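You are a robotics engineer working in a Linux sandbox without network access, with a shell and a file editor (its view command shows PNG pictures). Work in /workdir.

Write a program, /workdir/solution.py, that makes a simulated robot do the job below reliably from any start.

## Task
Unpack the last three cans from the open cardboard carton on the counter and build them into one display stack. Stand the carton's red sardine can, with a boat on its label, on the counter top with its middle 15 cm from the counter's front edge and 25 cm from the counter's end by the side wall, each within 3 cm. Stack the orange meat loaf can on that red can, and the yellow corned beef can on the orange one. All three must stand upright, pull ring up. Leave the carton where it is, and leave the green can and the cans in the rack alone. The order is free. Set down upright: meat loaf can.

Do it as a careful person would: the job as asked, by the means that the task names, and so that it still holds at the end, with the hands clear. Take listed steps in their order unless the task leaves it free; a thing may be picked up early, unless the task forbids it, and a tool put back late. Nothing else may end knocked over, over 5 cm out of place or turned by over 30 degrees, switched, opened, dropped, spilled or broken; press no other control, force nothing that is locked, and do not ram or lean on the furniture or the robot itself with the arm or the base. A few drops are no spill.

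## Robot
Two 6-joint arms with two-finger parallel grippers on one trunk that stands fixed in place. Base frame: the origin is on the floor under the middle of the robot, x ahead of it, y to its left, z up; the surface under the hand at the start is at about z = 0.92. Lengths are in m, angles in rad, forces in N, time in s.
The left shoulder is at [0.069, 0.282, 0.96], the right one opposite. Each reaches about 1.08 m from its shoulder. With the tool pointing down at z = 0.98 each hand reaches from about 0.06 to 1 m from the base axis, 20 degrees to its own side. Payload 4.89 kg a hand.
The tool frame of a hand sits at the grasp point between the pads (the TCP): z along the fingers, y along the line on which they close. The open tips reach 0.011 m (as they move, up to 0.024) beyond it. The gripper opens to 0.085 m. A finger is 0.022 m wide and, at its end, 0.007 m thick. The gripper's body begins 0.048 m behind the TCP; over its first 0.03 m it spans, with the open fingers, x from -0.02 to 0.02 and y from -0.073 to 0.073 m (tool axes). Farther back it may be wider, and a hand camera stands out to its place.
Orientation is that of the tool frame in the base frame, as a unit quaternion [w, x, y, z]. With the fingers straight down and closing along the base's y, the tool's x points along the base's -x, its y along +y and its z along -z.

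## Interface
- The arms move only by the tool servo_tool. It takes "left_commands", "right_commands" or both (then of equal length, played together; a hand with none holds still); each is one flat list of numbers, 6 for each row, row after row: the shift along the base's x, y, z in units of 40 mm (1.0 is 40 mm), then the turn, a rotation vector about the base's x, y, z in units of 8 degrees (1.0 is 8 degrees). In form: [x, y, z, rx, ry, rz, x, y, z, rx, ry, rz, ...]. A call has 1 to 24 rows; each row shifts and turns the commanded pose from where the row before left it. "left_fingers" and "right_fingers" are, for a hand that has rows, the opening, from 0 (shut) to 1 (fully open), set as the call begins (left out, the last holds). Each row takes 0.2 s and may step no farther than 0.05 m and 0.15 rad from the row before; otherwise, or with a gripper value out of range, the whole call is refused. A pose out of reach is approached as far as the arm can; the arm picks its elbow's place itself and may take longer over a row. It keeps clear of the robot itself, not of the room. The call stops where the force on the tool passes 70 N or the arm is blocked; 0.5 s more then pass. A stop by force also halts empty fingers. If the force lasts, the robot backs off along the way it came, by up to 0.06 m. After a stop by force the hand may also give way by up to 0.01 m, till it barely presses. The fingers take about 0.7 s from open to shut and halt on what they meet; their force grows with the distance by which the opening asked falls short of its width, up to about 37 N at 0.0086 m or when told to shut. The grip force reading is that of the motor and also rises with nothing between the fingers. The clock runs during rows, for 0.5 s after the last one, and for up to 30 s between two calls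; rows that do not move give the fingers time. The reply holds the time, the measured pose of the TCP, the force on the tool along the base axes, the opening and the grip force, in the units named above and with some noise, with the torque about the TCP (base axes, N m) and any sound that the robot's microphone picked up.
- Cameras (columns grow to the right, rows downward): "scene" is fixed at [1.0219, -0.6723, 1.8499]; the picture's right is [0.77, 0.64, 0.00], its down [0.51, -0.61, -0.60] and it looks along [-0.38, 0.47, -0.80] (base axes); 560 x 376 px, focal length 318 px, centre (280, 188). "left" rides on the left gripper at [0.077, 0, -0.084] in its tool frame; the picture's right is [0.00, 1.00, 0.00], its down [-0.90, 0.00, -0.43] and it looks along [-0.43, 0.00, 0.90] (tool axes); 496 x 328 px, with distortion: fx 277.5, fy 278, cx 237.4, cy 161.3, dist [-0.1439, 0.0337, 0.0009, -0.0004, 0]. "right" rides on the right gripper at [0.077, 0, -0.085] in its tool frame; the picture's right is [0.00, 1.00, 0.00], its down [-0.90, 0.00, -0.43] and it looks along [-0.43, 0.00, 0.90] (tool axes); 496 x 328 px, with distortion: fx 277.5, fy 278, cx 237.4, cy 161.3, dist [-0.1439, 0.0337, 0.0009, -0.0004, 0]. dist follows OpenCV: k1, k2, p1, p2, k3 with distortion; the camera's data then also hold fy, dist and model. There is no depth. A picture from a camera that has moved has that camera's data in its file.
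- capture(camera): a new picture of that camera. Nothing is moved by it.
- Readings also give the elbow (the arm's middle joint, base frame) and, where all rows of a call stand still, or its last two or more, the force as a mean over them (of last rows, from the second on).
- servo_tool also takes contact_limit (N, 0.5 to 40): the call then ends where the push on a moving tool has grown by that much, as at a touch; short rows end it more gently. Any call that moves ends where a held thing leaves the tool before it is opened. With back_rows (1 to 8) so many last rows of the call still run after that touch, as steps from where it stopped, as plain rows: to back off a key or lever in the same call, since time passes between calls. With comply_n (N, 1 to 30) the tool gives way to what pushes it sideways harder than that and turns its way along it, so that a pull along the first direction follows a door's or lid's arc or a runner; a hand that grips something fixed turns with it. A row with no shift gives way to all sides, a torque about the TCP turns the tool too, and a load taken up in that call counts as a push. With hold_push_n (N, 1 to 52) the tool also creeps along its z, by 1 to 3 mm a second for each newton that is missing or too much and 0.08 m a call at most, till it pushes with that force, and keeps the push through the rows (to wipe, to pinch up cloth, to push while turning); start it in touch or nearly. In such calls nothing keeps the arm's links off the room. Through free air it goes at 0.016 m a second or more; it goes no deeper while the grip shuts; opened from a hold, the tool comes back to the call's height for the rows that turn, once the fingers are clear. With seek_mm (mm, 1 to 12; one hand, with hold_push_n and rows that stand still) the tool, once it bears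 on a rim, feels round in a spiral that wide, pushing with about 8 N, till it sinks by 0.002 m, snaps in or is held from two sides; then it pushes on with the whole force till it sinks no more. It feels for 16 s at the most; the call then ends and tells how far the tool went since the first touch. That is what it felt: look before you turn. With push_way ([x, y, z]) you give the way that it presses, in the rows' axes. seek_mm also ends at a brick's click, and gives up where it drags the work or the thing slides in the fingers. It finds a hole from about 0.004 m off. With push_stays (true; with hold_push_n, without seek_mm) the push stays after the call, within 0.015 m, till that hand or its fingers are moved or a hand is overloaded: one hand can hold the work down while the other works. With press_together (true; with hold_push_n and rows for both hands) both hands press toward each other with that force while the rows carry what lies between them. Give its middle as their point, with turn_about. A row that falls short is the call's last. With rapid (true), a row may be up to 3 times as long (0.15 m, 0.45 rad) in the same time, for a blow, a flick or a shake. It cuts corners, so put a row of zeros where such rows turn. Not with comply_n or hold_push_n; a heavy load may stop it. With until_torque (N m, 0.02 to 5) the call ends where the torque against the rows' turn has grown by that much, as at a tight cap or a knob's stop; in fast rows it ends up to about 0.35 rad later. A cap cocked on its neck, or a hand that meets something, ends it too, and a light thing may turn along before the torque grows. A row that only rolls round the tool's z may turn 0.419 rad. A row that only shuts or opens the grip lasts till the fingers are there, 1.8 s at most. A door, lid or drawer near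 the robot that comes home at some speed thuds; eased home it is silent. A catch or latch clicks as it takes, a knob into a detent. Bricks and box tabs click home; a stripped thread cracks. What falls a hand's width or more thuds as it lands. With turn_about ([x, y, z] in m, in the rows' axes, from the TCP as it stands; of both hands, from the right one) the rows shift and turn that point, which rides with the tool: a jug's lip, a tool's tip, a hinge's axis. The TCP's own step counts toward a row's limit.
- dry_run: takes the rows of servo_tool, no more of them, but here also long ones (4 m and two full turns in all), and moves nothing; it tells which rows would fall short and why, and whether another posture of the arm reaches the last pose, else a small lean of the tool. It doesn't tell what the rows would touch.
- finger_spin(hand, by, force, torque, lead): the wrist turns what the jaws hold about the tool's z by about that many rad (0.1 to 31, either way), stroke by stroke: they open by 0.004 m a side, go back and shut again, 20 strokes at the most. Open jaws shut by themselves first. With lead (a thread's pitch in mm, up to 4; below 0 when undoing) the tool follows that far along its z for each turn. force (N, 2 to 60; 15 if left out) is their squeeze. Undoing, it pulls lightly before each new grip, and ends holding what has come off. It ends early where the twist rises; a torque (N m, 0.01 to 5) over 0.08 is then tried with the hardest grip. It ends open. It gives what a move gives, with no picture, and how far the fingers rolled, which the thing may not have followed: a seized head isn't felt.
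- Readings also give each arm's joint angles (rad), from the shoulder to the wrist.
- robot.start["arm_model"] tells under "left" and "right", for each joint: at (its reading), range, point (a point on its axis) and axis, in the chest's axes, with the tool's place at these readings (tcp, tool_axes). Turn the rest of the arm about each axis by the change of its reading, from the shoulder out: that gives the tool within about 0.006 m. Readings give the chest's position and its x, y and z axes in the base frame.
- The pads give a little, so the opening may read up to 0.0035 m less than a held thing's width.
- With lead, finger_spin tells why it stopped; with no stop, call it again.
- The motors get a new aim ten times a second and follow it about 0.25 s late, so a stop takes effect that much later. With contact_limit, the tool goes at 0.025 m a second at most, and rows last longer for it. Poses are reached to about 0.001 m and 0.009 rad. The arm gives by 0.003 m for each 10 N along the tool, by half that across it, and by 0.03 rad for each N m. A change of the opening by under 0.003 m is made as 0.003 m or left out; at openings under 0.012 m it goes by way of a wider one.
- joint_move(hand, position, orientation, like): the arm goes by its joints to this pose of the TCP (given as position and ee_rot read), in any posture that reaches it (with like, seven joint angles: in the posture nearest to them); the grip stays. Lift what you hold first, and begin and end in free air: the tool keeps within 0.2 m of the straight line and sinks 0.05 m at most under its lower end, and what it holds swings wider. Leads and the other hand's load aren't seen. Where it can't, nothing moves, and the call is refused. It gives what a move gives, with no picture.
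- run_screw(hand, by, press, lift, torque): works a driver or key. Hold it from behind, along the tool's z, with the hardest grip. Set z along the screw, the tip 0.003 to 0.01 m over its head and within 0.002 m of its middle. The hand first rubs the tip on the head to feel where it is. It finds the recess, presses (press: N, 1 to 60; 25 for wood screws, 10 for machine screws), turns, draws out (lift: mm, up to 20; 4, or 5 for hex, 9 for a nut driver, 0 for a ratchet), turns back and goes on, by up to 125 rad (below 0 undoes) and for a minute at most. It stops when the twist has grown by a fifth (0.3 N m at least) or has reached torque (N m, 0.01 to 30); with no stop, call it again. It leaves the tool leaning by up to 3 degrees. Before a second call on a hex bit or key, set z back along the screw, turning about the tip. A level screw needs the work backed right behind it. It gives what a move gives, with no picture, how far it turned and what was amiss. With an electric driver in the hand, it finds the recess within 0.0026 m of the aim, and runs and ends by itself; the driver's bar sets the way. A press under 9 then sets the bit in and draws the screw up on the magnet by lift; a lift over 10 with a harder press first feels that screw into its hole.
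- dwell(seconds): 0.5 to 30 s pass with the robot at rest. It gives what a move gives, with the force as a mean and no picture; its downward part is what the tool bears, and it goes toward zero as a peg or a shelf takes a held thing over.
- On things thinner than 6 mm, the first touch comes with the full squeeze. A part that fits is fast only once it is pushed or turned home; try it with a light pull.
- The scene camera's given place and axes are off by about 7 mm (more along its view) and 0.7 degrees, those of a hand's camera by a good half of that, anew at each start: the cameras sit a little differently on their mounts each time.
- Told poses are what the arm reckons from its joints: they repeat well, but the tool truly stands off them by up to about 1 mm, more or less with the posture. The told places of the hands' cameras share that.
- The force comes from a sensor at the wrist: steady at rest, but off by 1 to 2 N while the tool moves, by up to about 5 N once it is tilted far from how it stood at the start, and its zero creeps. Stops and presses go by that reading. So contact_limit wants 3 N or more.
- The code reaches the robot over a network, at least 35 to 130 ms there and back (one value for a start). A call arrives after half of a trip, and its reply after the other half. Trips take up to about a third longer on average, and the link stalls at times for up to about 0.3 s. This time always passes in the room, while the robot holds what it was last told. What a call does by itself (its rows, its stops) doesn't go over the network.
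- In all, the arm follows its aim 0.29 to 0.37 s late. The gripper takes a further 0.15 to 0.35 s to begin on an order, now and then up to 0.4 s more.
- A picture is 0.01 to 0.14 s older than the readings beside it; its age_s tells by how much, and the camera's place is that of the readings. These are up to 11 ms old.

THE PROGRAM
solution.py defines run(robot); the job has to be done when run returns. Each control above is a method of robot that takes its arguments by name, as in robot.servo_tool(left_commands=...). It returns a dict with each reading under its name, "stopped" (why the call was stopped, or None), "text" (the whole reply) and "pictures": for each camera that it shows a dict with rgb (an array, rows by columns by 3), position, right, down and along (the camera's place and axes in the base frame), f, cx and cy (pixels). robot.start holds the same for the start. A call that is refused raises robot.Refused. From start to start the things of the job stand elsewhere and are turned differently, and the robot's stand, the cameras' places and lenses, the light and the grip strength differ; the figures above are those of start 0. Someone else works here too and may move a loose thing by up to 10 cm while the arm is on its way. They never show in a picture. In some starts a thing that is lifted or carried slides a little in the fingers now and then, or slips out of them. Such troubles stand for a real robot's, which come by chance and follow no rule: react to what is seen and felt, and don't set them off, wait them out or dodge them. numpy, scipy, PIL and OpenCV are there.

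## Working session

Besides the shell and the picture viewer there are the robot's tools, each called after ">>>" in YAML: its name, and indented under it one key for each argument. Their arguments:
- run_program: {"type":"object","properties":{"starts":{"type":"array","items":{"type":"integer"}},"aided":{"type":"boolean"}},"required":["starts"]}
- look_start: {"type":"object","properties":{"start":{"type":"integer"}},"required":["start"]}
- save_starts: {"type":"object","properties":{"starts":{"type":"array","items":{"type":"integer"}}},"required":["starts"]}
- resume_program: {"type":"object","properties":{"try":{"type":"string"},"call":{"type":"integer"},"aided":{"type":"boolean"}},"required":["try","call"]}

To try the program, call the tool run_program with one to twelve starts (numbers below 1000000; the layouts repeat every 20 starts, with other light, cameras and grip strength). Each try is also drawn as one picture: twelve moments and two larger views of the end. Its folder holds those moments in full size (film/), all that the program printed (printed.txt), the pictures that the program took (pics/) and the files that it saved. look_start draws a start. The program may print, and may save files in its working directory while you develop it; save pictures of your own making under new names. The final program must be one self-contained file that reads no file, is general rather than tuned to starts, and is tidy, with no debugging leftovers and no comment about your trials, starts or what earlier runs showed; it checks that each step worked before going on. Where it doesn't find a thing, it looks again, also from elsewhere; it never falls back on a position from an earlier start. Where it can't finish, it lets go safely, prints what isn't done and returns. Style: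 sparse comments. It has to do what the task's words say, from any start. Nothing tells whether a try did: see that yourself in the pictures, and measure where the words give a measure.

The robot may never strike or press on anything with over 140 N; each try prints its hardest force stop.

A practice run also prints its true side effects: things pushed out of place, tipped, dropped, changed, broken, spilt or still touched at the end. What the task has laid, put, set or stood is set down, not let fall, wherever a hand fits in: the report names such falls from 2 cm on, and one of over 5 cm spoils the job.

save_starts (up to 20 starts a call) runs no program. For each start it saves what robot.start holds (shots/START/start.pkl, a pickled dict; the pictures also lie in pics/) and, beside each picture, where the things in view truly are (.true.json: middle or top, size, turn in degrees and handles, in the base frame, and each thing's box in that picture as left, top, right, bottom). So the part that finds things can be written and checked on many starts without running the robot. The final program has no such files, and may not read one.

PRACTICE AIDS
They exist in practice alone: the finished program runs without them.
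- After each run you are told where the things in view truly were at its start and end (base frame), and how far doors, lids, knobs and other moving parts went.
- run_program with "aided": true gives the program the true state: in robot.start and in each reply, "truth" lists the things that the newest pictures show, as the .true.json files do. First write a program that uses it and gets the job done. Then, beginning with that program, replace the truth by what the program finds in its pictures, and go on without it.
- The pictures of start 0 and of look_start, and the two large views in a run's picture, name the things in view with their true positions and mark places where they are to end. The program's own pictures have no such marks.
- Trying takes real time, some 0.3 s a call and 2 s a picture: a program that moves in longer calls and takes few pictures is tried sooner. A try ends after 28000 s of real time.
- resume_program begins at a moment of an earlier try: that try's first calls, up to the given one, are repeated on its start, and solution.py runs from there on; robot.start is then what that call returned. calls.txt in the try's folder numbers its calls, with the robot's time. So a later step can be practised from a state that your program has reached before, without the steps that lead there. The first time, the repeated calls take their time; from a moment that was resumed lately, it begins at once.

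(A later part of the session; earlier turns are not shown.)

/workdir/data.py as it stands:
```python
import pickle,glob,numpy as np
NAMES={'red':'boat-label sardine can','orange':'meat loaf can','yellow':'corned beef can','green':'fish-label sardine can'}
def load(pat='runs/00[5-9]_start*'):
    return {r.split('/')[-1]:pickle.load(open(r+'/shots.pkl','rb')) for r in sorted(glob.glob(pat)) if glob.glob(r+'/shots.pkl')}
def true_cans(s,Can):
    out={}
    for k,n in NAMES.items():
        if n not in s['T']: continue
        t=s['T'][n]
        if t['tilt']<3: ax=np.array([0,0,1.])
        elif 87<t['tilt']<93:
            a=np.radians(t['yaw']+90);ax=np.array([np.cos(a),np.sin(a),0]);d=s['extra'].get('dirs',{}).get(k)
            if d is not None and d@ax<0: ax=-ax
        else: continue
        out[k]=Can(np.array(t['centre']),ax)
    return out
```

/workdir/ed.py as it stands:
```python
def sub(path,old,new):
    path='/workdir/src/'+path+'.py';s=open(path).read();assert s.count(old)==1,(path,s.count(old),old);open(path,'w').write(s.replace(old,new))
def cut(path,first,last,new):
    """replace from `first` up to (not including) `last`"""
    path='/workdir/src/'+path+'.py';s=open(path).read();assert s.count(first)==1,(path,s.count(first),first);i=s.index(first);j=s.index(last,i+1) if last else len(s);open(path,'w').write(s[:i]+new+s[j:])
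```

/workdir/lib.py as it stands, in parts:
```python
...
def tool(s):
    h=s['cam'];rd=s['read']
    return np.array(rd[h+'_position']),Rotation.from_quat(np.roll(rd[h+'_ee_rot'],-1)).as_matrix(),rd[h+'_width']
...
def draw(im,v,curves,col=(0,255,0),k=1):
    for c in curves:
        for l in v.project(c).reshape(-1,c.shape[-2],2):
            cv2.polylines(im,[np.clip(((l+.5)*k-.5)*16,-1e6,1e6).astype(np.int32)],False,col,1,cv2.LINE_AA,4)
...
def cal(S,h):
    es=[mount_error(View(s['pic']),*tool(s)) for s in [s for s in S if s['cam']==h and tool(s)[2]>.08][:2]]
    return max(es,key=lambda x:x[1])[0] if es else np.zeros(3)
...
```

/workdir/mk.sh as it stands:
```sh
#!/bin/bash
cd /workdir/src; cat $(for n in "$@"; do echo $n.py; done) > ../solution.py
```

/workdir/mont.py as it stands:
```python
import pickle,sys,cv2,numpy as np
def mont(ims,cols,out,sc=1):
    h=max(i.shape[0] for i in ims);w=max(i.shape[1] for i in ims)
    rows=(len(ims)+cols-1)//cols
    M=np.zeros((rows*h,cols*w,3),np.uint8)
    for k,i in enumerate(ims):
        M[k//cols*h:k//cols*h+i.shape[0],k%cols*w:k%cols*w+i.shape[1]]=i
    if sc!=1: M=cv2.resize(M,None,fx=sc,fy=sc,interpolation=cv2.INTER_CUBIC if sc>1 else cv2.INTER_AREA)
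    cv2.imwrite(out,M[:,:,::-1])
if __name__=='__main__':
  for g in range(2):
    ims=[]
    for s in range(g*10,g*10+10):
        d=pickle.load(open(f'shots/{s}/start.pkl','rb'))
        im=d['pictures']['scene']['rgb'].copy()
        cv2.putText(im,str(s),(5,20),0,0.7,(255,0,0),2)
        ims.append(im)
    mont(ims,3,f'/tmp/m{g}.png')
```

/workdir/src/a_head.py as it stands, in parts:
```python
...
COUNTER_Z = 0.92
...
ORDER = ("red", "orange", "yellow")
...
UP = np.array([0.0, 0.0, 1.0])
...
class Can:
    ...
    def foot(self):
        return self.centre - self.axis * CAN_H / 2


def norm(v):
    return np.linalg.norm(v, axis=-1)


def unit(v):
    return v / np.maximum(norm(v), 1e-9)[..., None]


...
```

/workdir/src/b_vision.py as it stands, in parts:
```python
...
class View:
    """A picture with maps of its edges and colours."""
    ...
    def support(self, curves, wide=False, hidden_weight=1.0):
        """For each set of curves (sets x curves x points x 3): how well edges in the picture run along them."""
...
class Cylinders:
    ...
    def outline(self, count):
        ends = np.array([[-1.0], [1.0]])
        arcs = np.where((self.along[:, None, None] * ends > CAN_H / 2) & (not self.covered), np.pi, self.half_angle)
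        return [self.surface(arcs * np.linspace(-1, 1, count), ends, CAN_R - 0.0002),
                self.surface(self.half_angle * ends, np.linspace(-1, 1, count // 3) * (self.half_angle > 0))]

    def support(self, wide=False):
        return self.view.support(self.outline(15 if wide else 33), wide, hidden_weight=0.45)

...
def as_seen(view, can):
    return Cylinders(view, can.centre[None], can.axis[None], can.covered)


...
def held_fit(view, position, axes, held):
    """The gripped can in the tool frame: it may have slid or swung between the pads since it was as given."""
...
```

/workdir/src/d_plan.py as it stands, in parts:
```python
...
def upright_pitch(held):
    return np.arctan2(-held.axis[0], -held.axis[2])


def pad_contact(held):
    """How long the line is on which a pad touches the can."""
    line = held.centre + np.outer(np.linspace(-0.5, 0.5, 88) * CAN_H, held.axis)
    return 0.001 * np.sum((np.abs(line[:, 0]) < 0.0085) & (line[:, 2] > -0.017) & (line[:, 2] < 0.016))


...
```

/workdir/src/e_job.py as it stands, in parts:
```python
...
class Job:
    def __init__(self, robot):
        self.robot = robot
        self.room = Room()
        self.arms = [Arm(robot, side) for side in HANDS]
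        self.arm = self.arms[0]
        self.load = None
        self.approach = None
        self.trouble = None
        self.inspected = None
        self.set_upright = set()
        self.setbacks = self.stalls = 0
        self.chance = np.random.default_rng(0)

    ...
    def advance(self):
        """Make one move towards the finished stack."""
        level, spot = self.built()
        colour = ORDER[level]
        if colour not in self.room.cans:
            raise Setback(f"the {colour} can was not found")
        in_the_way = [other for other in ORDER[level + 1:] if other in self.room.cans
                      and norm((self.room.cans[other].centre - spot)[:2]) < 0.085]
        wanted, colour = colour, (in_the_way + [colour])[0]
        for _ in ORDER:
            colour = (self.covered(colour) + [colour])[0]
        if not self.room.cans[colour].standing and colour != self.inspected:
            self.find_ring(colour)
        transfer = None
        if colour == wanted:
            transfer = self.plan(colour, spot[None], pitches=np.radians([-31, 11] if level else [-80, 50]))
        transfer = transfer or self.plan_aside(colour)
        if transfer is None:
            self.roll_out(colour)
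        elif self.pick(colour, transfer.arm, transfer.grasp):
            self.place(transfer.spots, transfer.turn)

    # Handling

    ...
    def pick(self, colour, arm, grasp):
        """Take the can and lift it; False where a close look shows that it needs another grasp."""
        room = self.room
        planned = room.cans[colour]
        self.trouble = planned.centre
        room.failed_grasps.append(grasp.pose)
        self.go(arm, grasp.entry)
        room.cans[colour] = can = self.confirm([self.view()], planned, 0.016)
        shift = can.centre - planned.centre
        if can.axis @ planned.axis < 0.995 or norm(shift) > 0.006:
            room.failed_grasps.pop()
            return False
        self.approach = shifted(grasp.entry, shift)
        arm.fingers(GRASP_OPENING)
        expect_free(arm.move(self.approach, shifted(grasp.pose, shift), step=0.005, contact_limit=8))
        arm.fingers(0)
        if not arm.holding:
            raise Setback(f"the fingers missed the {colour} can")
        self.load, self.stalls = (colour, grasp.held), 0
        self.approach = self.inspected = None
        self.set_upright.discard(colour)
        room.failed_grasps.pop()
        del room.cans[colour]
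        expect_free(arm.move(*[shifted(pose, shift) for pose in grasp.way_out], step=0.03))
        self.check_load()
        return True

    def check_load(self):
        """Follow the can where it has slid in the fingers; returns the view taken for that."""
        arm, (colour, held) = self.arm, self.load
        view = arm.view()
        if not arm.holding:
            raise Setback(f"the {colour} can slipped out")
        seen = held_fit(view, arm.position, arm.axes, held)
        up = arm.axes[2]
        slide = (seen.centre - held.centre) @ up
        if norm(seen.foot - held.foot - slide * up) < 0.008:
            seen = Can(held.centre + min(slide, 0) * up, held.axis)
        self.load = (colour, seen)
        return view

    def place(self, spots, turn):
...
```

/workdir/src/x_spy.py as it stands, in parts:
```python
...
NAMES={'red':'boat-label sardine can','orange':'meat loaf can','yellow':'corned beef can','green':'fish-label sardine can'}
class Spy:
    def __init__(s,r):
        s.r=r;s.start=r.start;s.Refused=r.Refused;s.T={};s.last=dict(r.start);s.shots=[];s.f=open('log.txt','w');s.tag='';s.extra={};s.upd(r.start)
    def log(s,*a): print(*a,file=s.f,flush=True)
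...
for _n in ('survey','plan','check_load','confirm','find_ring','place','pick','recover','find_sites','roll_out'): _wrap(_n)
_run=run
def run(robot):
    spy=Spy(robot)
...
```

```bash
cd /workdir && grep -h "check_load" runs/01[23]*/log.txt | awk '{print $NF}' | sort | uniq -c | sort -k1 -n -r | head -30; cat runs/013_start22/log.txt | cut -c1-230 | sed -n 40,110p
```

```text
     51 check_load/pick
     50 np.float64(-25.0))
     49 check_load/place
     27 np.float64(-30.0))
      6 np.float64(10.0))
      6 np.float64(-20.0))
      6 np.float64(-15.0))
      2 np.float64(-7.8))
      2 np.float64(-0.0))
      1 np.float64(-36.3))
# pick 0.4s y[0.701 0.233 0.968][0. 0. 1.] g[ 0.824 -0.174  0.964][0. 0. 1.] r[ 0.587 -0.221  0.964][0. 0. 1.]
   l 60.8 16 [ 0.596 -0.171  1.12 ] F [-1.0, 0.3, -2.4] w 0.0535   r[0.587,-0.221,0.964]/0 o[0.597,-0.171,1.098]/0 y[0.7,0.234,0.968]/0
   shot 8 check_load/place
# check_load 0.1s (array([-0.017,  0.   ,  0.022]), np.float64(-36.3))
# confirm 0.0s (array([ 0.5875, -0.2218,  0.9638]), array([0., 0., 1.]), [(np.float64(0.66), np.float32(0.6410454))])
   l 63.0 6 [ 0.588 -0.223  1.118] F [-1.4, 0.6, -2.7] w 0.0535   r[0.587,-0.221,0.964]/0 o[0.588,-0.225,1.096]/6 y[0.7,0.234,0.968]/0
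   l 67.0 24 [ 0.589 -0.223  1.075] F [-1.1, 1.0, -1.6] w 0.0535 stopped in row 17 (left hand): the force on the to  r[0.587,-0.221,0.964]/0 o[0.588,-0.225,1.053]/6 y[0.7,0.234,0.968]/0
   l 68.7 1 [ 0.589 -0.223  1.075] F [-1.1, 0.9, -0.3] w 0.0747   r[0.587,-0.221,0.964]/0 o[0.59,-0.242,1.05]/9 y[0.7,0.234,0.968]/0
   l 70.8 7 [ 0.588 -0.222  1.145] F [-1.1, -0.1, -1.2] w 0.0747   r[0.587,-0.221,0.964]/0 o[0.59,-0.242,1.05]/9 y[0.7,0.234,0.968]/0
   l 72.2 1 [ 0.588 -0.222  1.145] F [-1.7, 0.6, -1.2] w 0.0853   r[0.587,-0.221,0.964]/0 o[0.59,-0.242,1.05]/9 y[0.7,0.234,0.968]/0
   l 77.1 21 [0.379 0.439 1.25 ] F [0.0, 0.4, 0.0] w 0.0853   r[0.587,-0.221,0.964]/0 o[0.59,-0.242,1.05]/9 y[0.7,0.234,0.968]/0
   r 80.7 14 [ 0.589 -0.217  1.21 ] F [-0.1, -1.4, -0.7] w 0.0853   r[0.587,-0.221,0.964]/0 o[0.59,-0.242,1.05]/9 y[0.7,0.234,0.968]/0
   shot 9 place
# confirm 0.0s (array([ 0.5899, -0.2447,  1.0512]), array([-0., -0.,  1.]), [(np.float64(0.43), np.float32(0.528126))])
# place 0.5s y[0.701 0.233 0.968][0. 0. 1.] g[ 0.824 -0.174  0.964][0. 0. 1.] r[ 0.587 -0.222  0.964][0. 0. 1.] o[ 0.59  -0.245  1.051][-0. -0.  1.]
# plan 1.6s ('right', array([ 0.59 , -0.245,  1.074,  1.396,  0.   ]), array([0.  , 0.  , 0.07]), array([0., 0.]), np.float64(0.1), 0.0)
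   r 84.3 5 [ 0.589 -0.244  1.143] F [-0.1, 0.0, 0.7] w 0.0853   r[0.587,-0.221,0.964]/0 o[0.59,-0.242,1.05]/9 y[0.7,0.234,0.968]/0
   shot 10 pick
# confirm 0.0s (array([ 0.5915, -0.2503,  1.0512]), array([-0., -0.,  1.]), [(np.float64(0.54), np.float32(0.7301977))])
   r 85.9 1 [ 0.589 -0.244  1.143] F [-0.2, -0.1, 0.9] w 0.0665   r[0.587,-0.221,0.964]/0 o[0.59,-0.242,1.05]/9 y[0.7,0.234,0.968]/0
   r 90.5 19 [ 0.591 -0.25   1.074] F [0.2, -0.8, 0.5] w 0.066   r[0.587,-0.221,0.964]/0 o[0.59,-0.242,1.05]/9 y[0.7,0.234,0.968]/0
   r 92.5 1 [ 0.591 -0.25   1.074] F [0.7, -0.8, 2.4] w 0.0535   r[0.587,-0.22,0.964]/0 o[0.592,-0.244,1.051]/7 y[0.7,0.234,0.968]/0
   r 94.5 6 [ 0.591 -0.25   1.139] F [0.4, -0.6, -1.6] w 0.0535   r[0.587,-0.22,0.964]/0 o[0.592,-0.244,1.116]/7 y[0.7,0.234,0.968]/0
   shot 11 check_load/pick
# check_load 0.1s (array([-0.006,  0.   ,  0.025]), np.float64(-7.8))
# pick 0.4s y[0.701 0.233 0.968][0. 0. 1.] g[ 0.824 -0.174  0.964][0. 0. 1.] r[ 0.587 -0.222  0.964][0. 0. 1.]
   r 96.6 6 [ 0.596 -0.174  1.117] F [0.3, -1.0, -1.7] w 0.0535   r[0.587,-0.22,0.964]/0 o[0.596,-0.171,1.093]/1 y[0.7,0.234,0.968]/0
   shot 12 check_load/place
# check_load 0.2s (array([-0.006,  0.   ,  0.025]), np.float64(-7.8))
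# confirm 0.1s (array([ 0.5869, -0.2221,  0.9638]), array([0., 0., 1.]), [(np.float64(0.73), np.float32(0.6474968))])
   r 98.9 6 [ 0.586 -0.223  1.117] F [0.0, -0.8, -2.4] w 0.0535   r[0.587,-0.22,0.964]/0 o[0.587,-0.221,1.093]/1 y[0.7,0.234,0.968]/0
   r 102.8 24 [ 0.586 -0.223  1.076] F [0.3, -1.3, -1.4] w 0.0535 stopped in row 17 (right hand): the force on the t  r[0.587,-0.22,0.964]/0 o[0.587,-0.221,1.052]/1 y[0.7,0.234,0.968]/0
   r 104.5 1 [ 0.586 -0.223  1.076] F [-0.2, -0.8, 0.2] w 0.0747   r[0.587,-0.22,0.964]/0 o[0.587,-0.221,1.051]/0 y[0.7,0.234,0.968]/0
   r 106.6 7 [ 0.586 -0.224  1.146] F [0.3, -0.5, -0.1] w 0.0747   r[0.587,-0.22,0.964]/0 o[0.587,-0.221,1.051]/0 y[0.7,0.234,0.968]/0
   r 107.8 1 [ 0.586 -0.224  1.146] F [0.4, -0.8, -0.3] w 0.0853   r[0.587,-0.22,0.964]/0 o[0.587,-0.221,1.051]/0 y[0.7,0.234,0.968]/0
   shot 13 place
# confirm 0.0s (array([ 0.5874, -0.2221,  1.0512]), array([0., 0., 1.]), [(np.float64(0.61), np.float32(0.7146297))])
# place 0.6s y[0.701 0.233 0.968][0. 0. 1.] g[ 0.824 -0.174  0.964][0. 0. 1.] r[ 0.587 -0.222  0.964][0. 0. 1.] o[ 0.587 -0.222  1.051][0. 0. 1.]
# plan 0.7s ('right', array([ 0.701,  0.233,  0.991, -2.094, -0.524]), array([0.  , 0.  , 0.07]), array([0., 0.]), np.float64(0.7), 0.0)
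   r 114.6 24 [0.682 0.16  1.13 ] F [0.4, 0.5, 1.8] w 0.0853   r[0.587,-0.22,0.964]/0 o[0.587,-0.221,1.051]/0 y[0.7,0.234,0.968]/0
   r 116.7 7 [0.701 0.233 1.061] F [0.5, 0.9, 1.4] w 0.0853   r[0.587,-0.22,0.964]/0 o[0.587,-0.221,1.051]/0 y[0.7,0.234,0.968]/0
   shot 14 pick
# confirm 0.0s (array([0.7016, 0.2336, 0.9678]), array([0., 0., 1.]), [(np.float64(0.75), np.float32(0.6853897))])
   r 118.6 1 [0.701 0.233 1.061] F [0.6, 0.9, 1.6] w 0.0665   r[0.587,-0.22,0.964]/0 o[0.587,-0.221,1.051]/0 y[0.7,0.234,0.968]/0
   r 122.9 18 [0.701 0.234 0.991] F [0.3, 1.7, 1.9] w 0.0665   r[0.587,-0.22,0.964]/0 o[0.587,-0.221,1.051]/0 y[0.7,0.234,0.968]/0
   r 125.2 1 [0.701 0.234 0.991] F [0.1, 1.7, 2.5] w 0.0535   r[0.587,-0.22,0.964]/0 o[0.587,-0.221,1.051]/0 y[0.701,0.233,0.968]/0
   r 127.5 8 [0.701 0.234 1.126] F [0.8, 1.4, -0.2] w 0.0535   r[0.587,-0.22,0.964]/0 o[0.587,-0.221,1.051]/0 y[0.702,0.233,1.103]/0
   shot 15 check_load/pick
# check_load 0.2s (array([-0.013,  0.   ,  0.022]), np.float64(-30.0))
# pick 0.5s g[ 0.824 -0.174  0.964][0. 0. 1.] r[ 0.587 -0.222  0.964][0. 0. 1.] o[ 0.587 -0.222  1.051][0. 0. 1.]
   r 132.7 21 [ 0.587 -0.273  1.204] F [0.3, 1.8, -0.4] w 0.0535   r[0.587,-0.22,0.964]/0 o[0.587,-0.221,1.051]/0 y[0.588,-0.274,1.181]/0
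   shot 16 check_load/place
# check_load 0.2s (array([-0.015,  0.   ,  0.025]), np.float64(-30.0))
# confirm 0.0s (array([ 0.587 , -0.2203,  1.0512]), array([0., 0., 1.]), [(np.float64(0.75), np.float32(0.7665165))])
   r 135.0 6 [ 0.587 -0.221  1.208] F [0.5, 1.1, 0.4] w 0.0535   r[0.587,-0.22,0.964]/0 o[0.587,-0.221,1.051]/0 y[0.588,-0.222,1.185]/0
   r 139.2 24 [ 0.587 -0.221  1.162] F [0.4, 1.2, 2.9] w 0.0535 stopped in row 18 (right hand): the force on the t  r[0.587,-0.22,0.964]/0 o[0.587,-0.221,1.051]/0 y[0.588,-0.222,1.139]/0
   r 140.6 1 [ 0.588 -0.221  1.162] F [0.5, 1.3, 2.1] w 0.0747   r[0.587,-0.22,0.964]/0 o[0.587,-0.221,1.051]/0 y[0.588,-0.222,1.139]/0
   r 142.7 7 [ 0.587 -0.221  1.232] F [1.2, 0.6, 1.7] w 0.0747   r[0.587,-0.22,0.964]/0 o[0.587,-0.221,1.051]/0 y[0.588,-0.222,1.139]/0
   r 144.1 1 [ 0.587 -0.221  1.232] F [0.9, 1.1, 1.9] w 0.0853   r[0.587,-0.22,0.964]/0 o[0.587,-0.221,1.051]/0 y[0.588,-0.222,1.139]/0
   shot 17 place
# confirm 0.1s (array([ 0.5886, -0.2216,  1.1388]), array([-0.,  0.,  1.]), [(np.float64(0.72), np.float32(0.69911736))])
# place 0.6s g[ 0.824 -0.174  0.964][0. 0. 1.] r[ 0.587 -0.222  0.964][0. 0. 1.] o[ 0.587 -0.22   1.051][0. 0. 1.] y[ 0.589 -0.222  1.139][-0.  0.  1.]
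   r 146.9 9 [ 0.587 -0.097  1.25 ] F [0.1, -1.4, -0.5] w 0.0853   r[0.587,-0.22,0.964]/0 o[0.587,-0.221,1.051]/0 y[0.588,-0.222,1.139]/0
   shot 18 survey/work
   r 152.0 16 [ 0.463 -0.218  1.25 ] F [-0.1, 0.5, 0.6] w 0.0853   r[0.587,-0.22,0.964]/0 o[0.587,-0.221,1.051]/0 y[0.588,-0.222,1.139]/0
   shot 19 survey/work
# survey 2.4s g[ 0.818 -0.17   0.964][0. 0. 1.] r[ 0.586 -0.221  0.964][0. 0. 1.] o[ 0.585 -0.221  1.051][0. 0. 1.] y[ 0.588 -0.223  1.139][0. 0. 1.]
   r 155.9 9 [ 0.379 -0.44   1.251] F [0.8, -0.2, 0.2] w 0.0853   r[0.587,-0.22,0.964]/0 o[0.587,-0.221,1.051]/0 y[0.588,-0.222,1.139]/0
```

```bash
cd /workdir && cat > t_h2.py <<'EOF'
from lib import *
S=pickle.load(open('runs/013_start22/shots.pkl','rb'))
ims=[]
for i in (7,8):
    s=S[i];P,A,w=tool(s);e=cal(S,s['cam']);v=View(s['pic'],A@e)
    t=s['T'][data.NAMES['orange']];c=(np.array(t['centre'])-P)@A
    ax=UP@A;ax[1]=0;ax=unit(ax)
    h0=Can(c*[1,0,1],ax);print(c,upright_pitch(h0),e)
    h=held_fit(v,P,A,h0);print(h.centre,np.degrees(upright_pitch(h)))
    im=cv2.resize(s['pic']['rgb'],None,fx=1.6,fy=1.6)
    for hh,col in((h0,(0,255,0)),(h,(255,0,0))):
        cy=as_seen(v,Can(P+A@hh.centre,A@hh.axis));draw(im,v,cy.outline(33),col,1.6);print(cy.support())
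    ims.append(im)
mont(ims,2,'/tmp/a.png',1)
EOF
python t_h2.py
```

```text
[-0.011  -0.0003  0.0199] -0.5273720554561109 [ 0.001  -0.0022  0.0015]
[-0.0137  0.      0.0217] -33.243785801036495
[0.586]
[0.6712]
[-0.0115 -0.0004  0.0192] -0.5223836078912605 [ 0.001  -0.0022  0.0015]
[-0.0131  0.      0.0232] -30.278447879528084
[0.4955]
[0.6222]
```

View /tmp/a.png

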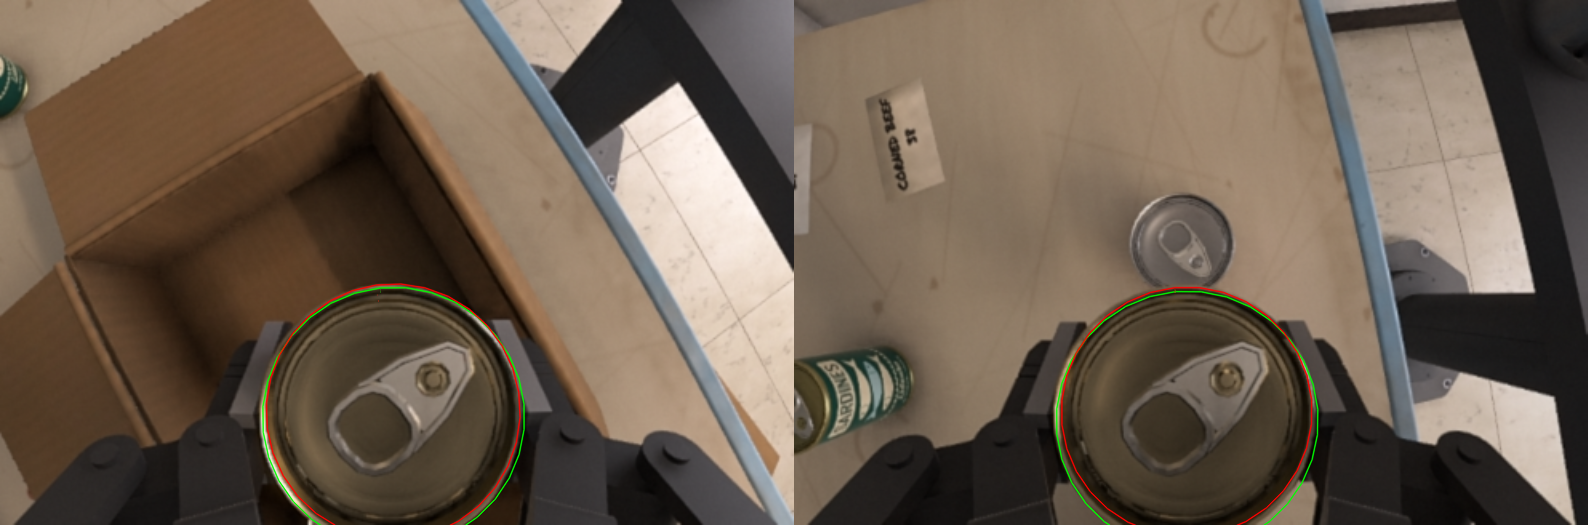

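```bash
cd /workdir && cat > t_h3.py <<'EOF'
import glob,re,numpy as np,pickle
from lib import *
rows=[]
for f in sorted(glob.glob('runs/01[0-3]_*/shots.pkl')+glob.glob('runs/009_*/shots.pkl')):
    S=pickle.load(open(f,'rb'));prev=None
    for i,s in enumerate(S):
        if not s['tag'].startswith('check_load'): continue
        P,A,w=tool(s)
        if w<.045: continue
        k=min(ORDER,key=lambda k:norm(np.array(s['T'][data.NAMES[k]]['centre'])-P));t=s['T'][data.NAMES[k]]
        c=(np.array(t['centre'])-P)@A;ax=UP@A
        rows.append((f.split('/')[1],i,s['tag'][11:],k,round(float(c@ax*1000)),t['tilt']))
from collections import Counter
print(Counter((r[4],r[5]) for r in rows).most_common())
for r in rows:
    if r[5]>0 or r[4]<-34: print(r)
EOF
python t_h3.py; python slips.py '01[0-3]*'
```

```text
[((-23, 0), 43), ((-24, 0), 28), ((-28, 0), 15), ((-22, 0), 14), ((-25, 0), 8), ((-29, 0), 8), ((-30, 0), 4), ((-27, 0), 3), ((-33, 0), 2), ((-24, 1), 2), ((-29, 1), 2), ((-30, 1), 2), ((-22, 1), 2), ((-11, 90), 1), ((-3, 90), 1), ((-26, 1), 1), ((-26, 0), 1), ((-5, 90), 1), ((0, 90), 1), ((-3, 91), 1), ((-4, 90), 1), ((-3, 4), 1), ((-31, 0), 1), ((-34, 1), 1), ((-32, 0), 1), ((-38, 0), 1), ((-29, 2), 1), ((-23, 7), 1), ((-23, 1), 1)]
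('011_start10', 12, 'g', 'red', -11, 90)
('011_start10', 25, 'g', 'red', -3, 90)
('011_start111', 3, 'g', 'red', -24, 1)
('011_start111', 23, 'g', 'yellow', -26, 1)
('011_start56', 33, 'g', 'yellow', -5, 90)
('011_start9', 26, 'g', 'yellow', 0, 90)
('011_start9', 27, 'g', 'yellow', -3, 91)
('011_start9', 32, 'g', 'yellow', -4, 90)
('011_start9', 33, 'g', 'yellow', -3, 4)
('012_start10', 12, 'place', 'yellow', -34, 1)
('012_start33', 8, 'place', 'red', -29, 1)
('012_start33', 16, 'place', 'yellow', -30, 1)
('013_start15', 12, 'place', 'yellow', -22, 1)
('013_start17', 8, 'place', 'orange', -38, 0)
('013_start17', 12, 'place', 'yellow', -29, 2)
('013_start18', 4, 'place', 'red', -30, 1)
('013_start18', 12, 'place', 'yellow', -22, 1)
('013_start21', 6, 'place', 'red', -29, 1)
('013_start22', 11, 'pick', 'orange', -23, 7)
('013_start22', 12, 'place', 'orange', -24, 1)
('013_start9', 16, 'place', 'yellow', -23, 1)
010_start1 0
011_start10 3
   t22.7 hand[ 0.033 -0.078  0.216] -> r[ 0.027 -0.088  0.048]/0
   t53.5 hand[-0.068 -0.346  0.227] -> r[-0.085 -0.222  0.027]/90
   t106.6 hand[-0.049  0.33   0.162] -> r[-0.053  0.227  0.027]/90
011_start111 3
   t54.2 hand[-0.03  0.    0.21] -> o[-0.011 -0.004  0.048]/0
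   t114.5 hand[0.03  0.076 0.191] -> y[0.036 0.07  0.048]/0
   t147.2 hand[0.037 0.07  0.184] -> 
011_start112 0
011_start33 3
   t28.1 hand[-0.082 -0.383  0.215] -> r[-0.06  -0.375  0.044]/0
   t67.9 hand[-0.082 -0.383  0.146] -> r[-0.073 -0.379  0.044]/0
   t330.0 hand[-0.076 -0.381  0.32 ] -> 
011_start56 5
   t93.5 hand[-0.111 -0.254  0.31 ] -> y[-0.1   -0.144  0.027]/90
   t129.7 hand[-0.107 -0.178  0.115] -> y[-0.11  -0.151  0.044]/180
   t171.0 hand[-0.109 -0.154  0.147] -> 
   t208.7 hand[-0.107 -0.153  0.147] -> y[-0.116 -0.223  0.027]/90
   t259.5 hand[-0.172  0.315  0.193] -> y[-0.192  0.203  0.044]/0
011_start9 3
   t94.6 hand[-0.128 -0.298  0.288] -> y[ 0.09  -0.251  0.027]/90
   t130.5 hand[ 0.117 -0.249  0.116] -> y[ 0.116 -0.244  0.027]/90
   t177.4 hand[ 0.134 -0.242  0.112] -> 
012_start10 0
012_start11 0
012_start12 0
012_start19 1
   t32.9 hand[-0.071 -0.357  0.133] -> r[-0.051 -0.3    0.044]/0
012_start33 1
   t28.2 hand[ 0.032 -0.075  0.185] -> 
012_start56 1
   t32.7 hand[-0.077 -0.375  0.124] -> r[-0.06  -0.328  0.044]/0
013_start111 2
   t57.4 hand[-0.029  0.     0.197] -> o[-0.036  0.002  0.048]/0
   t86.7 hand[-0.035  0.002  0.204] -> o[-0.027 -0.014  0.048]/0
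013_start13 0
013_start14 1
   t57.3 hand[-0.03   0.001  0.195] -> o[-0.022 -0.003  0.048]/0
013_start15 0
013_start16 0
013_start17 0
013_start18 0
013_start21 0
013_start22 0
013_start9 1
   t96.2 hand[0.008 0.075 0.199] -> y[0.015 0.072 0.048]/0
```

```bash
cd /workdir && python - <<'EOF'
from ed import *
sub('e_job',"if norm(seen.foot - held.foot - slide * up) < 0.008:","if norm(seen.foot - held.foot - slide * up) < 0.014:")
sub('e_job',"""        if colour == wanted:
            transfer =""","""        if colour == wanted and (level == 0 or self.room.cans[colour].foot[2] < COUNTER_Z + 0.01):
            transfer =""")
sub('e_job',"""            self.place(transfer.spots, transfer.turn)

    # Handling""","""            self.place(transfer.spots, transfer.turn, transfer.grasp.held.axis)

    # Handling""") if False else None
sub('x_spy',"s.r=r;s.start=r.start;","s.r=r;s.start=dict(r.start);s.start.setdefault('pictures',{});print('keys missing',[k for k in ('arm_model','chest position','left_position','right_position') if k not in s.start]);")
EOF
sed -n '/def place/,/def lower/p' src/e_job.py; for r in 011_start10 011_start56 011_start9; do echo $r; head -3 runs/$r/calls.txt | cut -c1-150; done; python lg.py 011_start10 45 75 f | cut -c1-200; python lg.py 011_start56 90 110 f| cut -c1-200;  python lg.py 011_start9 90 112 f| cut -c1-200
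```

```text
    def place(self, spots, turn):
        arm, room, (colour, held) = self.arm, self.room, self.load
        base = next((other for other, can in room.cans.items() if norm(can.top - spots[0]) < 0.01), None)
        down = set_downs(room, arm, arm.pose, held, spots, turn)
        if down is None:
            raise Setback("no room to set the can down")
        _, pose, spot = down
        self.trouble = spot
        self.travel(arm, hover(pose, base is not None))
        view = self.check_load()
        held = self.load[1]
        if base:
            room.cans[base] = self.confirm([view], room.cans[base], 0.016)
            level, spot = self.built()
            if ORDER[level] != colour or pad_contact(held) < 0.012:
                raise Setback("the stack or the grip is not as it should be")
        pose = putting(held, spot[None], pose[3:4], turn)[0]
        expect_free(arm.move(raised(pose, HOVER), step=0.02))
        self.lower(pose, exact=base is not None)
        held = self.load[1]
        centre = np.r_[(arm.position + arm.axes @ held.centre)[:2], (spot + rest_height(turn))[2]]
        room.cans[colour] = can = Can(centre, unit(arm.axes @ held.axis * ([1, 1, 0] if turn else [0, 0, 1])))
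        self.let_go()
        if not -0.6 < pose[4] < 0.25:
            self.aim_at(can.top if can.standing else can.centre, 15, 0.22, pose[3])
        room.cans[colour] = can = self.confirm([self.view()], can, 0.012)
        if can.axis[2] > 0.97:
            self.set_upright.add(colour)

    def lower(self, pose, exact):
011_start10
1 3.3 s servo_tool
2 5.0 s servo_tool
3 5.0 s capture
011_start56
1 3.5 s servo_tool
2 5.2 s servo_tool
3 5.2 s capture
011_start9
1 4.0 s servo_tool
2 6.4 s servo_tool
3 6.5 s capture
 l 46.3 16 [.648 .029 1.001] F [.5,.4,.3] w .066 
 l 48.2 1 [.648 .029 1.001] F [.0,.5,.5] w .053 
 l 50.1 6 [.648 .029 1.141] F [.5,1.1,-2.7] w .053 r[.647,.03,1.108]/0
# check_load .2s [-.009,0.,.034],-15.0 s6 
# pick .3s y[.649 .192 .968]^ o[.588 .116 .968]^ g[.768 -.214 .964][-0. -0. -1.] s6 
 l 53.5 14 [.552 -.228 1.147] F [.5,.9,.0] w .008 STOP12 held thud r[.549,-.103,.947]/90
 l 55.0 1 [.552 -.228 1.146] F [1.0,.6,-.3] w .066 r[.535,-.104,.947]/90
 l 56.7 5 [.552 -.227 1.206] F [.8,.8,-.6] w .066 
 l 58.4 1 [.552 -.227 1.206] F [.8,.4,-1.0] w .085 
# recover .0s y[.649 .192 .968]^ o[.588 .116 .968]^ g[.768 -.214 .964][-0. -0. -1.] s6 
 l 62.5 7 [.555 -.132 1.233] F [.6,-.5,-.7] w .085 
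 l 66.0 10 [.615 .208 1.214] F [.0,-.3,.3] w .085 
# survey 1.8s y[.649 .192 .968]^ o[.588 .116 .968]^ g[.768 -.214 .964][-0. -0. -1.] r[.534 -.106 .947][-.1 1. 0.] s8 TRUE r[.535,-.104,.947]/90 o[.59,.118,.968]/0 y[.65,.193,.968]/0
 l 69.8 10 [.38 .44 1.25] F [.7,-.2,-.4] w .085 
 r 73.3 14 [.542 -.209 1.069] F [-.8,-.9,-.6] w .085 
 l 92.0 24 [.535 .021 1.238] F [-.1,.1,-2.6] w .053 y[.538,.024,1.212]/13
 l 93.5 9 [.559 -.081 1.23] F [-.4,-.5,-.7] w .0 STOP5 held thud y[.57,.029,.947]/90
 l 95.0 1 [.559 -.081 1.23] F [-.7,-.5,-1.1] w .065 
 l 96.6 5 [.559 -.08 1.29] F [-.4,-1.0,-1.2] w .065 
 l 97.9 1 [.559 -.08 1.29] F [-.7,-.9,-1.3] w .085 
# recover .0s r[.588 -.217 .964]^ o[.588 -.217 1.051]^ s12 
 l 102.2 8 [.565 .013 1.233] F [.4,-.4,-.4] w .085 
 l 105.7 8 [.667 .265 1.213] F [.7,-.3,-.2] w .085 
# survey 1.8s r[.586 -.219 .964]^ o[.585 -.217 1.051]^ y[.568 .03 .947][.2 1. 0.] s14 TRUE r[.589,-.215,.964]/0 o[.588,-.216,1.051]/0 y[.57,.029,.947]/90
 l 109.8 13 [.545 -.069 1.069] F [-.2,1.3,.7] w .085 
 l 92.2 24 [.573 .009 1.19] F [-.6,2.0,-2.0] w .053 y[.572,.007,1.162]/0
 l 94.6 10 [.552 -.098 1.208] F [-.6,2.1,-.8] w .0 STOP9 held thud,thud y[.769,-.051,.947]/90
 l 96.2 1 [.552 -.098 1.208] F [-.2,2.0,-1.5] w .065 y[.77,-.051,.947]/90
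 l 98.0 5 [.552 -.098 1.267] F [.1,2.4,-1.6] w .065 
 l 99.3 1 [.552 -.098 1.267] F [.4,2.7,-1.3] w .084 
# recover .0s r[.59 -.171 .964]^ o[.591 -.171 1.051]^ s11 
 l 104.6 12 [.558 -.005 1.233] F [-1.0,.2,.2] w .084 
 l 108.2 9 [.68 .29 1.212] F [-.5,-.7,.2] w .084 
# survey 1.9s r[.59 -.172 .964]^ o[.591 -.173 1.051]^ y[.772 -.043 .947][1. .1 0.] s13 TRUE r[.589,-.171,.964]/0 o[.591,-.173,1.051]/0 y[.77,-.051,.947]/90
```

```bash
cd /workdir && python - <<'EOF'
from ed import *
sub('e_job',"""        self.load = None
        self.approach = None
""","""        self.load = None
        self.swung = False
        self.approach = None
""")
sub('e_job',"self.load, self.stalls = (colour, grasp.held), 0","self.load, self.swung, self.stalls = (colour, grasp.held), False, 0")
sub('e_job',"""            seen = Can(held.centre + min(slide, 0) * up, held.axis)
""","""            seen = Can(held.centre + min(slide, 0) * up, held.axis)
        else:
            self.swung = True
""")
sub('e_job',"if ORDER[level] != colour or pad_contact(held) < 0.012:","if ORDER[level] != colour or self.swung or pad_contact(held) < 0.012:")
sub('x_spy',"print('keys missing',[k for k in ('arm_model','chest position','left_position','right_position') if k not in s.start]);","[(print('missing',k),s.start.__setitem__(k,pickle.load(open('/workdir/shots/0/start.pkl','rb'))[k])) for k in ('arm_model','chest position') if k not in s.start];")
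EOF
./mk.sh a_head b_vision c_arm d_plan e_job x_spy; grep -n "62.5\|66.0" runs/011_start10/calls.txt; grep -n " 102.2\| 105.7" runs/011_start56/calls.txt;  grep -n " 104.6\| 108.2" runs/011_start9/calls.txt; ls shots/0
```

```text
32:32 62.5 s servo_tool
34:34 66.0 s servo_tool
262:262 523.1 s servo_tool
54:54 102.2 s servo_tool
55:55 102.2 s capture
56:56 105.7 s servo_tool
57:57 105.7 s capture
52:52 104.6 s servo_tool
54:54 108.2 s servo_tool
pics
start.pkl
```

```bash
cd /workdir && python - <<'EOF'
from ed import *
sub('x_spy',"_run=run\n","""_init=Job.__init__
def _seeded(self,robot):
    _init(self,robot)
    if robot.start['t']>1: self.set_upright={'red','orange'}
Job.__init__=_seeded
_run=run
""")
EOF
./mk.sh a_head b_vision c_arm d_plan e_job x_spy
```

```text
(no output)
```

>>> resume_program:
  try: "011_start10"
  call: 34
  aided: true

```text
start 10: the program ran to its end; ended at 358 s after 125 calls; force stops 0; side effects: none; picture: runs/014_start10/film.png
truly, at the start (base frame, m): boat-label sardine can middle [0.65, 0.043, 0.968], turned -90.0 degrees; counter top top [0.67, 0.1, 0.92], turned -90.0 degrees; meat loaf can middle [0.59, 0.118, 0.968], turned -90.0 degrees; corned beef can middle [0.65, 0.193, 0.968], turned -90.0 degrees; sardine carton left flap middle [0.62, 0.289, 1.017], turned to 186.0 degrees (shut 0.0, open 194.0); sardine carton front flap middle [0.508, 0.118, 0.983], turned to 248.0 degrees (shut 0.0, open 252.0); sardine carton middle [0.62, 0.118, 0.97], turned -90.0 degrees; sardine carton back flap middle [0.76, 0.118, 1.016], turned to 192.1 degrees (shut 0.0, open 196.0); card drawer middle [0.548, 0.382, 0.848], slid to 0.0 (shut 0.0, open 0.28); sardine carton right flap middle [0.62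, -0.053, 1.017], turned to 186.0 degrees (shut 0.0, open 194.0)
truly, at the end (base frame, m): boat-label sardine can middle [0.539, -0.27, 0.964], turned -149.0 degrees; counter top top [0.67, 0.1, 0.92], turned -90.0 degrees; meat loaf can middle [0.539, -0.273, 1.051], turned -92.0 degrees; corned beef can middle [0.539, -0.272, 1.139], turned -54.0 degrees; sardine carton left flap middle [0.62, 0.289, 1.017], turned to 186.1 degrees (shut 0.0, open 194.0); sardine carton front flap middle [0.508, 0.118, 0.983], turned to 248.0 degrees (shut 0.0, open 252.0)
truly, parts that move: sardine carton left flap turns from 0 (shut) to 194 (open) degrees: 186 at the start, 186 to 186.1 on the way, 186.1 at the end; sardine carton front flap turns from 0 (shut) to 252 (open) degrees: 248 at the start, 248 to 248 on the way, 248 at the end; sardine carton back flap turns from 0 (shut) to 196 (open) degrees: 192.1 at the start, 192.1 to 192.1 on the way, 192.1 at the end; card drawer slides from 0 (shut) to 280 (open) mm: 0 at the start, 0 to 0 on the way, 0 at the end; sardine carton right flap turns from 0 (shut) to 194 (open) degrees: 186 at the start, 184 to 186 on the way, 184 at the end; cloth drawer slides from 0 (shut) to 280 (open) mm: 0 at the start, 0 to 0 on the way, 0 at the end
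Setback: a can is not where it should be.
Setback: stopped in row 10 (right hand): the held thing left the tool.
The three cans are stacked.
t 358.2 shots 39
```

```bash
cd /workdir && python lg.py 014_start10 0 290 f | cut -c1-260
```

```text
# find_sites .8s s1 
 l 68.4 4 [.62 .209 1.213] F [-.2,-.3,.0] w .085 r[.535,-.104,.947]/90 o[.59,.118,.968]/0 y[.65,.193,.968]/0
 l 71.9 8 [.618 .033 1.213] F [.6,-.2,.0] w .085 
# survey 2.0s y[.649 .192 .968]^ o[.589 .116 .968]^ r[.533 -.102 .947][-0. 1. 0.] s3 TRUE r[.535,-.104,.947]/90 o[.59,.118,.968]/0 y[.65,.193,.968]/0
 l 75.8 11 [.522 -.202 1.068] F [-.4,-.2,.1] w .085 
 l 81.5 24 [.53 -0. 1.087] F [.7,.2,-.6] w .085 
 l 82.8 3 [.53 -0. 1.067] F [.3,.4,-.2] w .085 
# confirm .0s [.535,-.105,.947],[-.07,1.,0.],[.63,.104,.25,None] s5 
# find_ring .4s y[.649 .192 .968]^ o[.589 .116 .968]^ r[.536 -.106 .947][-.1 1. 0.] s5 TRUE r[.535,-.104,.947]/90 o[.59,.118,.968]/0 y[.65,.193,.968]/0
# plan 2.2s None s5 
# plan 2.2s None s5 
# plan 3.3s 'right',[.538,-.142,.957,-1.499,-.087],[0.,0.,.07],[-.07,0.],2.0,1.570 s5 
 l 94.7 16 [.381 .438 1.248] F [.0,.0,-.1] w .085 
 r 98.4 15 [.538 -.142 1.027] F [-.3,-.5,-.2] w .085 
# confirm .0s [.535,-.097,.947],[-.05,1.,0.],[.46,None] s6 
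# pick .2s y[.649 .192 .968]^ o[.589 .116 .968]^ r[.535 -.098 .947][-0. 1. 0.] s6 
# plan 2.2s None s6 
# plan 2.1s None s6 
# plan 3.5s 'right',[.537,-.134,.957,-1.522,-.087],[0.,0.,.07],[-.07,0.],1.9,1.570 s6 
 r 107.9 4 [.536 -.133 1.027] F [.3,-.8,-.3] w .085 
# confirm .0s [.535,-.097,.947],[-.06,1.,0.],[.42,None] s7 
 r 109.4 1 [.536 -.133 1.027] F [.2,-.5,-.1] w .066 
 r 113.7 18 [.537 -.133 .957] F [-.4,.5,.3] w .066 
 r 115.8 1 [.537 -.133 .957] F [-.5,.0,.3] w .053 
 r 118.1 8 [.466 -.133 1.022] F [.3,.1,-2.9] w .053 r[.465,-.104,1.011]/90
# check_load .1s [.035,-0.,.015],-95.0 s8 
# pick .3s y[.649 .192 .968]^ o[.589 .116 .968]^ s8 
 r 123.4 20 [.651 -.195 .999] F [-.5,-.1,-1.7] w .053 r[.622,-.19,.989]/90
# check_load .1s [.035,-0.,.016],-95.0 s9 
 r 125.0 4 [.651 -.196 1.] F [-.4,-.2,-1.3] w .053 r[.623,-.19,.99]/90
 r 129.0 24 [.652 -.196 .957] F [.0,.3,-1.3] w .053 STOP17 force r[.623,-.191,.947]/90
 r 130.3 1 [.652 -.196 .957] F [-.1,.1,.8] w .074 r[.622,-.194,.947]/90
 r 132.4 7 [.652 -.196 1.027] F [.4,.1,-.5] w .074 
 r 133.6 1 [.652 -.196 1.027] F [.1,.3,-.4] w .085 
# confirm .0s [.620,-.194,.947],[-.98,.18,0.],[.61,None] s10 
# place .7s y[.649 .192 .968]^ o[.589 .116 .968]^ r[.62 -.194 .947][-1. .2 0.] s10 
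 r 139.3 24 [.716 -.226 1.069] F [-.5,.2,.7] w .085 
 r 140.4 2 [.716 -.226 1.069] F [-.7,-.1,.2] w .085 
 r 146.1 24 [.518 -.175 1.069] F [.7,.1,-.4] w .085 
 r 147.2 2 [.518 -.175 1.069] F [.4,.1,-.3] w .085 
# confirm .0s [.625,-.193,.947],[-.98,.18,0.],[.57,.120,.34,.302] s12 
# find_ring .4s y[.649 .192 .968]^ o[.589 .116 .968]^ r[.626 -.193 .947][-1. .2 0.] s12 TRUE r[.622,-.194,.947]/90 o[.59,.118,.968]/0 y[.65,.193,.968]/0
# plan 3.1s 'right',[.622,-.192,.951,-.177,.785],[0.,0.,.07],[0.,0.],1.1,.0 s12 
 r 152.9 8 [.62 -.192 1.02] F [.3,-.3,-1.7] w .085 
! confirm a can is not where it should be
! pick a can is not where it should be
# recover .0s y[.649 .192 .968]^ o[.589 .116 .968]^ r[.626 -.193 .947][-1. .2 0.] s13 
 r 160.2 21 [.604 .201 1.214] F [-.1,-1.0,-.9] w .085 
 r 164.3 12 [.607 .023 1.214] F [-.1,.5,-.3] w .085 
# survey 2.1s y[.65 .196 .968]^ o[.588 .12 .968]^ r[.614 -.194 .947][-1. .2 0.] s15 TRUE r[.622,-.194,.947]/90 o[.59,.118,.968]/0 y[.65,.193,.968]/0
 r 170.9 24 [.692 -.186 1.094] F [.3,.4,.4] w .085 
 r 173.0 7 [.709 -.226 1.071] F [.1,.5,.0] w .085 
 r 178.7 24 [.513 -.174 1.07] F [.8,-.3,-.1] w .085 
 r 179.8 2 [.513 -.174 1.07] F [1.1,-.3,-.3] w .085 
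# confirm .0s [.625,-.193,.947],[-.98,.19,0.],[.57,.105,.4,.290] s17 
# find_ring .4s y[.65 .196 .968]^ o[.588 .12 .968]^ r[.626 -.194 .947][-1. .2 0.] s17 TRUE r[.622,-.194,.947]/90 o[.59,.118,.968]/0 y[.65,.193,.968]/0
# plan 3.2s 'right',[.593,-.188,.951,-.187,.785],[0.,0.,.07],[0.,0.],1.1,.0 s17 
 r 185.5 8 [.592 -.185 1.022] F [.5,-.5,-1.6] w .085 
# confirm .0s [.621,-.195,.947],[-.98,.2,0.],[.49,.488] s18 
 r 187.2 1 [.592 -.185 1.022] F [.6,-.5,-1.3] w .066 
 r 191.5 18 [.587 -.187 .952] F [1.2,-1.1,-1.5] w .066 
 r 193.5 1 [.587 -.187 .952] F [1.0,-.7,-1.1] w .053 r[.623,-.194,.947]/90
 r 195.3 6 [.588 -.188 1.016] F [.7,-.3,-3.8] w .053 r[.623,-.194,1.009]/86
# check_load .2s [-.02,0.,.028],-45.0 s19 
# pick .4s y[.65 .196 .968]^ o[.588 .12 .968]^ s19 
 r 198.0 16 [.556 -.242 1.039] F [.0,.4,1.0] w .042 STOP10 held r[.555,-.266,.947]/90
 r 198.9 1 [.556 -.242 1.039] F [.2,.6,.6] w .066 r[.554,-.288,.947]/90
 r 201.2 8 [.556 -.242 1.119] F [.2,.2,.5] w .066 
 r 202.7 1 [.556 -.242 1.119] F [.1,.4,.1] w .085 
# recover .0s y[.65 .196 .968]^ o[.588 .12 .968]^ s19 
 r 208.6 16 [.605 .203 1.212] F [.1,-1.1,-.6] w .085 
 r 212.8 12 [.614 .025 1.213] F [-.2,.1,-.3] w .085 
 r 216.7 10 [.564 -.243 1.213] F [.1,.7,.3] w .085 
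# survey 3.3s y[.649 .195 .968]^ o[.588 .12 .968]^ r[.552 -.291 .947][1. -.1 0.] s22 TRUE r[.554,-.288,.947]/90 o[.59,.118,.968]/0 y[.65,.193,.968]/0
 r 220.1 8 [.449 -.286 1.069] F [.5,-.1,-.2] w .085 
 r 225.8 24 [.645 -.326 1.069] F [-.7,-.1,.0] w .085 
# confirm .0s [.557,-.288,.947],[1.,-.06,0.],[.46,.288,.56,.101] s24 
# find_ring .5s y[.649 .195 .968]^ o[.588 .12 .968]^ r[.557 -.289 .947][-1. .1 -0.] s24 TRUE r[.554,-.288,.947]/90 o[.59,.118,.968]/0 y[.65,.193,.968]/0
# plan 3.5s 'left',[.543,-.288,.947,-3.2,-1.047],[-.06,0.,.04],[0.,0.],.8,.0 s24 
 r 234.9 23 [.381 -.442 1.25] F [.5,.4,-.6] w .085 
 l 240.4 24 [.472 -.217 1.006] F [.2,2.7,.7] w .085 
 l 242.1 5 [.483 -.286 .98] F [.7,3.2,-.1] w .085 
# confirm .0s [.555,-.288,.947],[-1.,.04,0.],[.61,.402] s25 
 l 243.6 1 [.483 -.286 .981] F [.4,2.7,-.5] w .066 
 l 247.9 18 [.542 -.289 .946] F [.3,3.1,.1] w .066 
 l 250.0 1 [.542 -.289 .946] F [.4,2.7,.1] w .053 r[.554,-.29,.947]/90
 l 251.9 6 [.542 -.289 1.011] F [.6,2.8,-2.1] w .053 r[.555,-.29,1.012]/90
# check_load .2s [.006,0.,.014],30.0 s26 
# pick .4s y[.649 .195 .968]^ o[.588 .12 .968]^ s26 
 l 257.9 24 [.538 -.271 1.017] F [.8,.7,-2.0] w .053 r[.539,-.27,1.004]/1
# check_load .1s [.007,-0.,.015],30.0 s27 
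 l 259.6 4 [.538 -.271 1.019] F [.7,.7,-2.3] w .053 r[.539,-.27,1.006]/1
 l 263.6 24 [.538 -.271 .977] F [1.4,.4,.6] w .053 STOP17 force r[.539,-.27,.964]/1
 l 265.1 1 [.538 -.271 .977] F [1.4,.9,.5] w .074 r[.539,-.27,.964]/0
 l 267.1 7 [.538 -.271 1.047] F [1.0,.4,-.4] w .074 
 l 268.4 1 [.538 -.271 1.047] F [1.0,.5,-.5] w .085 
 l 274.1 24 [.473 -.177 1.136] F [.6,-.5,-.2] w .085 
 l 277.6 14 [.537 -.27 1.125] F [.0,.4,-.5] w .085 
# confirm .0s [.540,-.271,.963],[-0.,0.,1.],[.67,.435] s28 
# place .9s y[.649 .195 .968]^ o[.588 .12 .968]^ r[.541 -.272 .964]^ s28 
# plan 2.0s 'right',[.588,.12,.991,0.,0.],[0.,0.,.07],[0.,0.],.1,.0 s28 
 l 285.0 22 [.381 .438 1.252] F [-.2,-.2,.1] w .085 
 r 289.5 19 [.589 .118 1.061] F [.1,-.4,.3] w .085 
# confirm .0s [.588,.117,.967],[0.,0.,1.],[.7,.494] s29 
```

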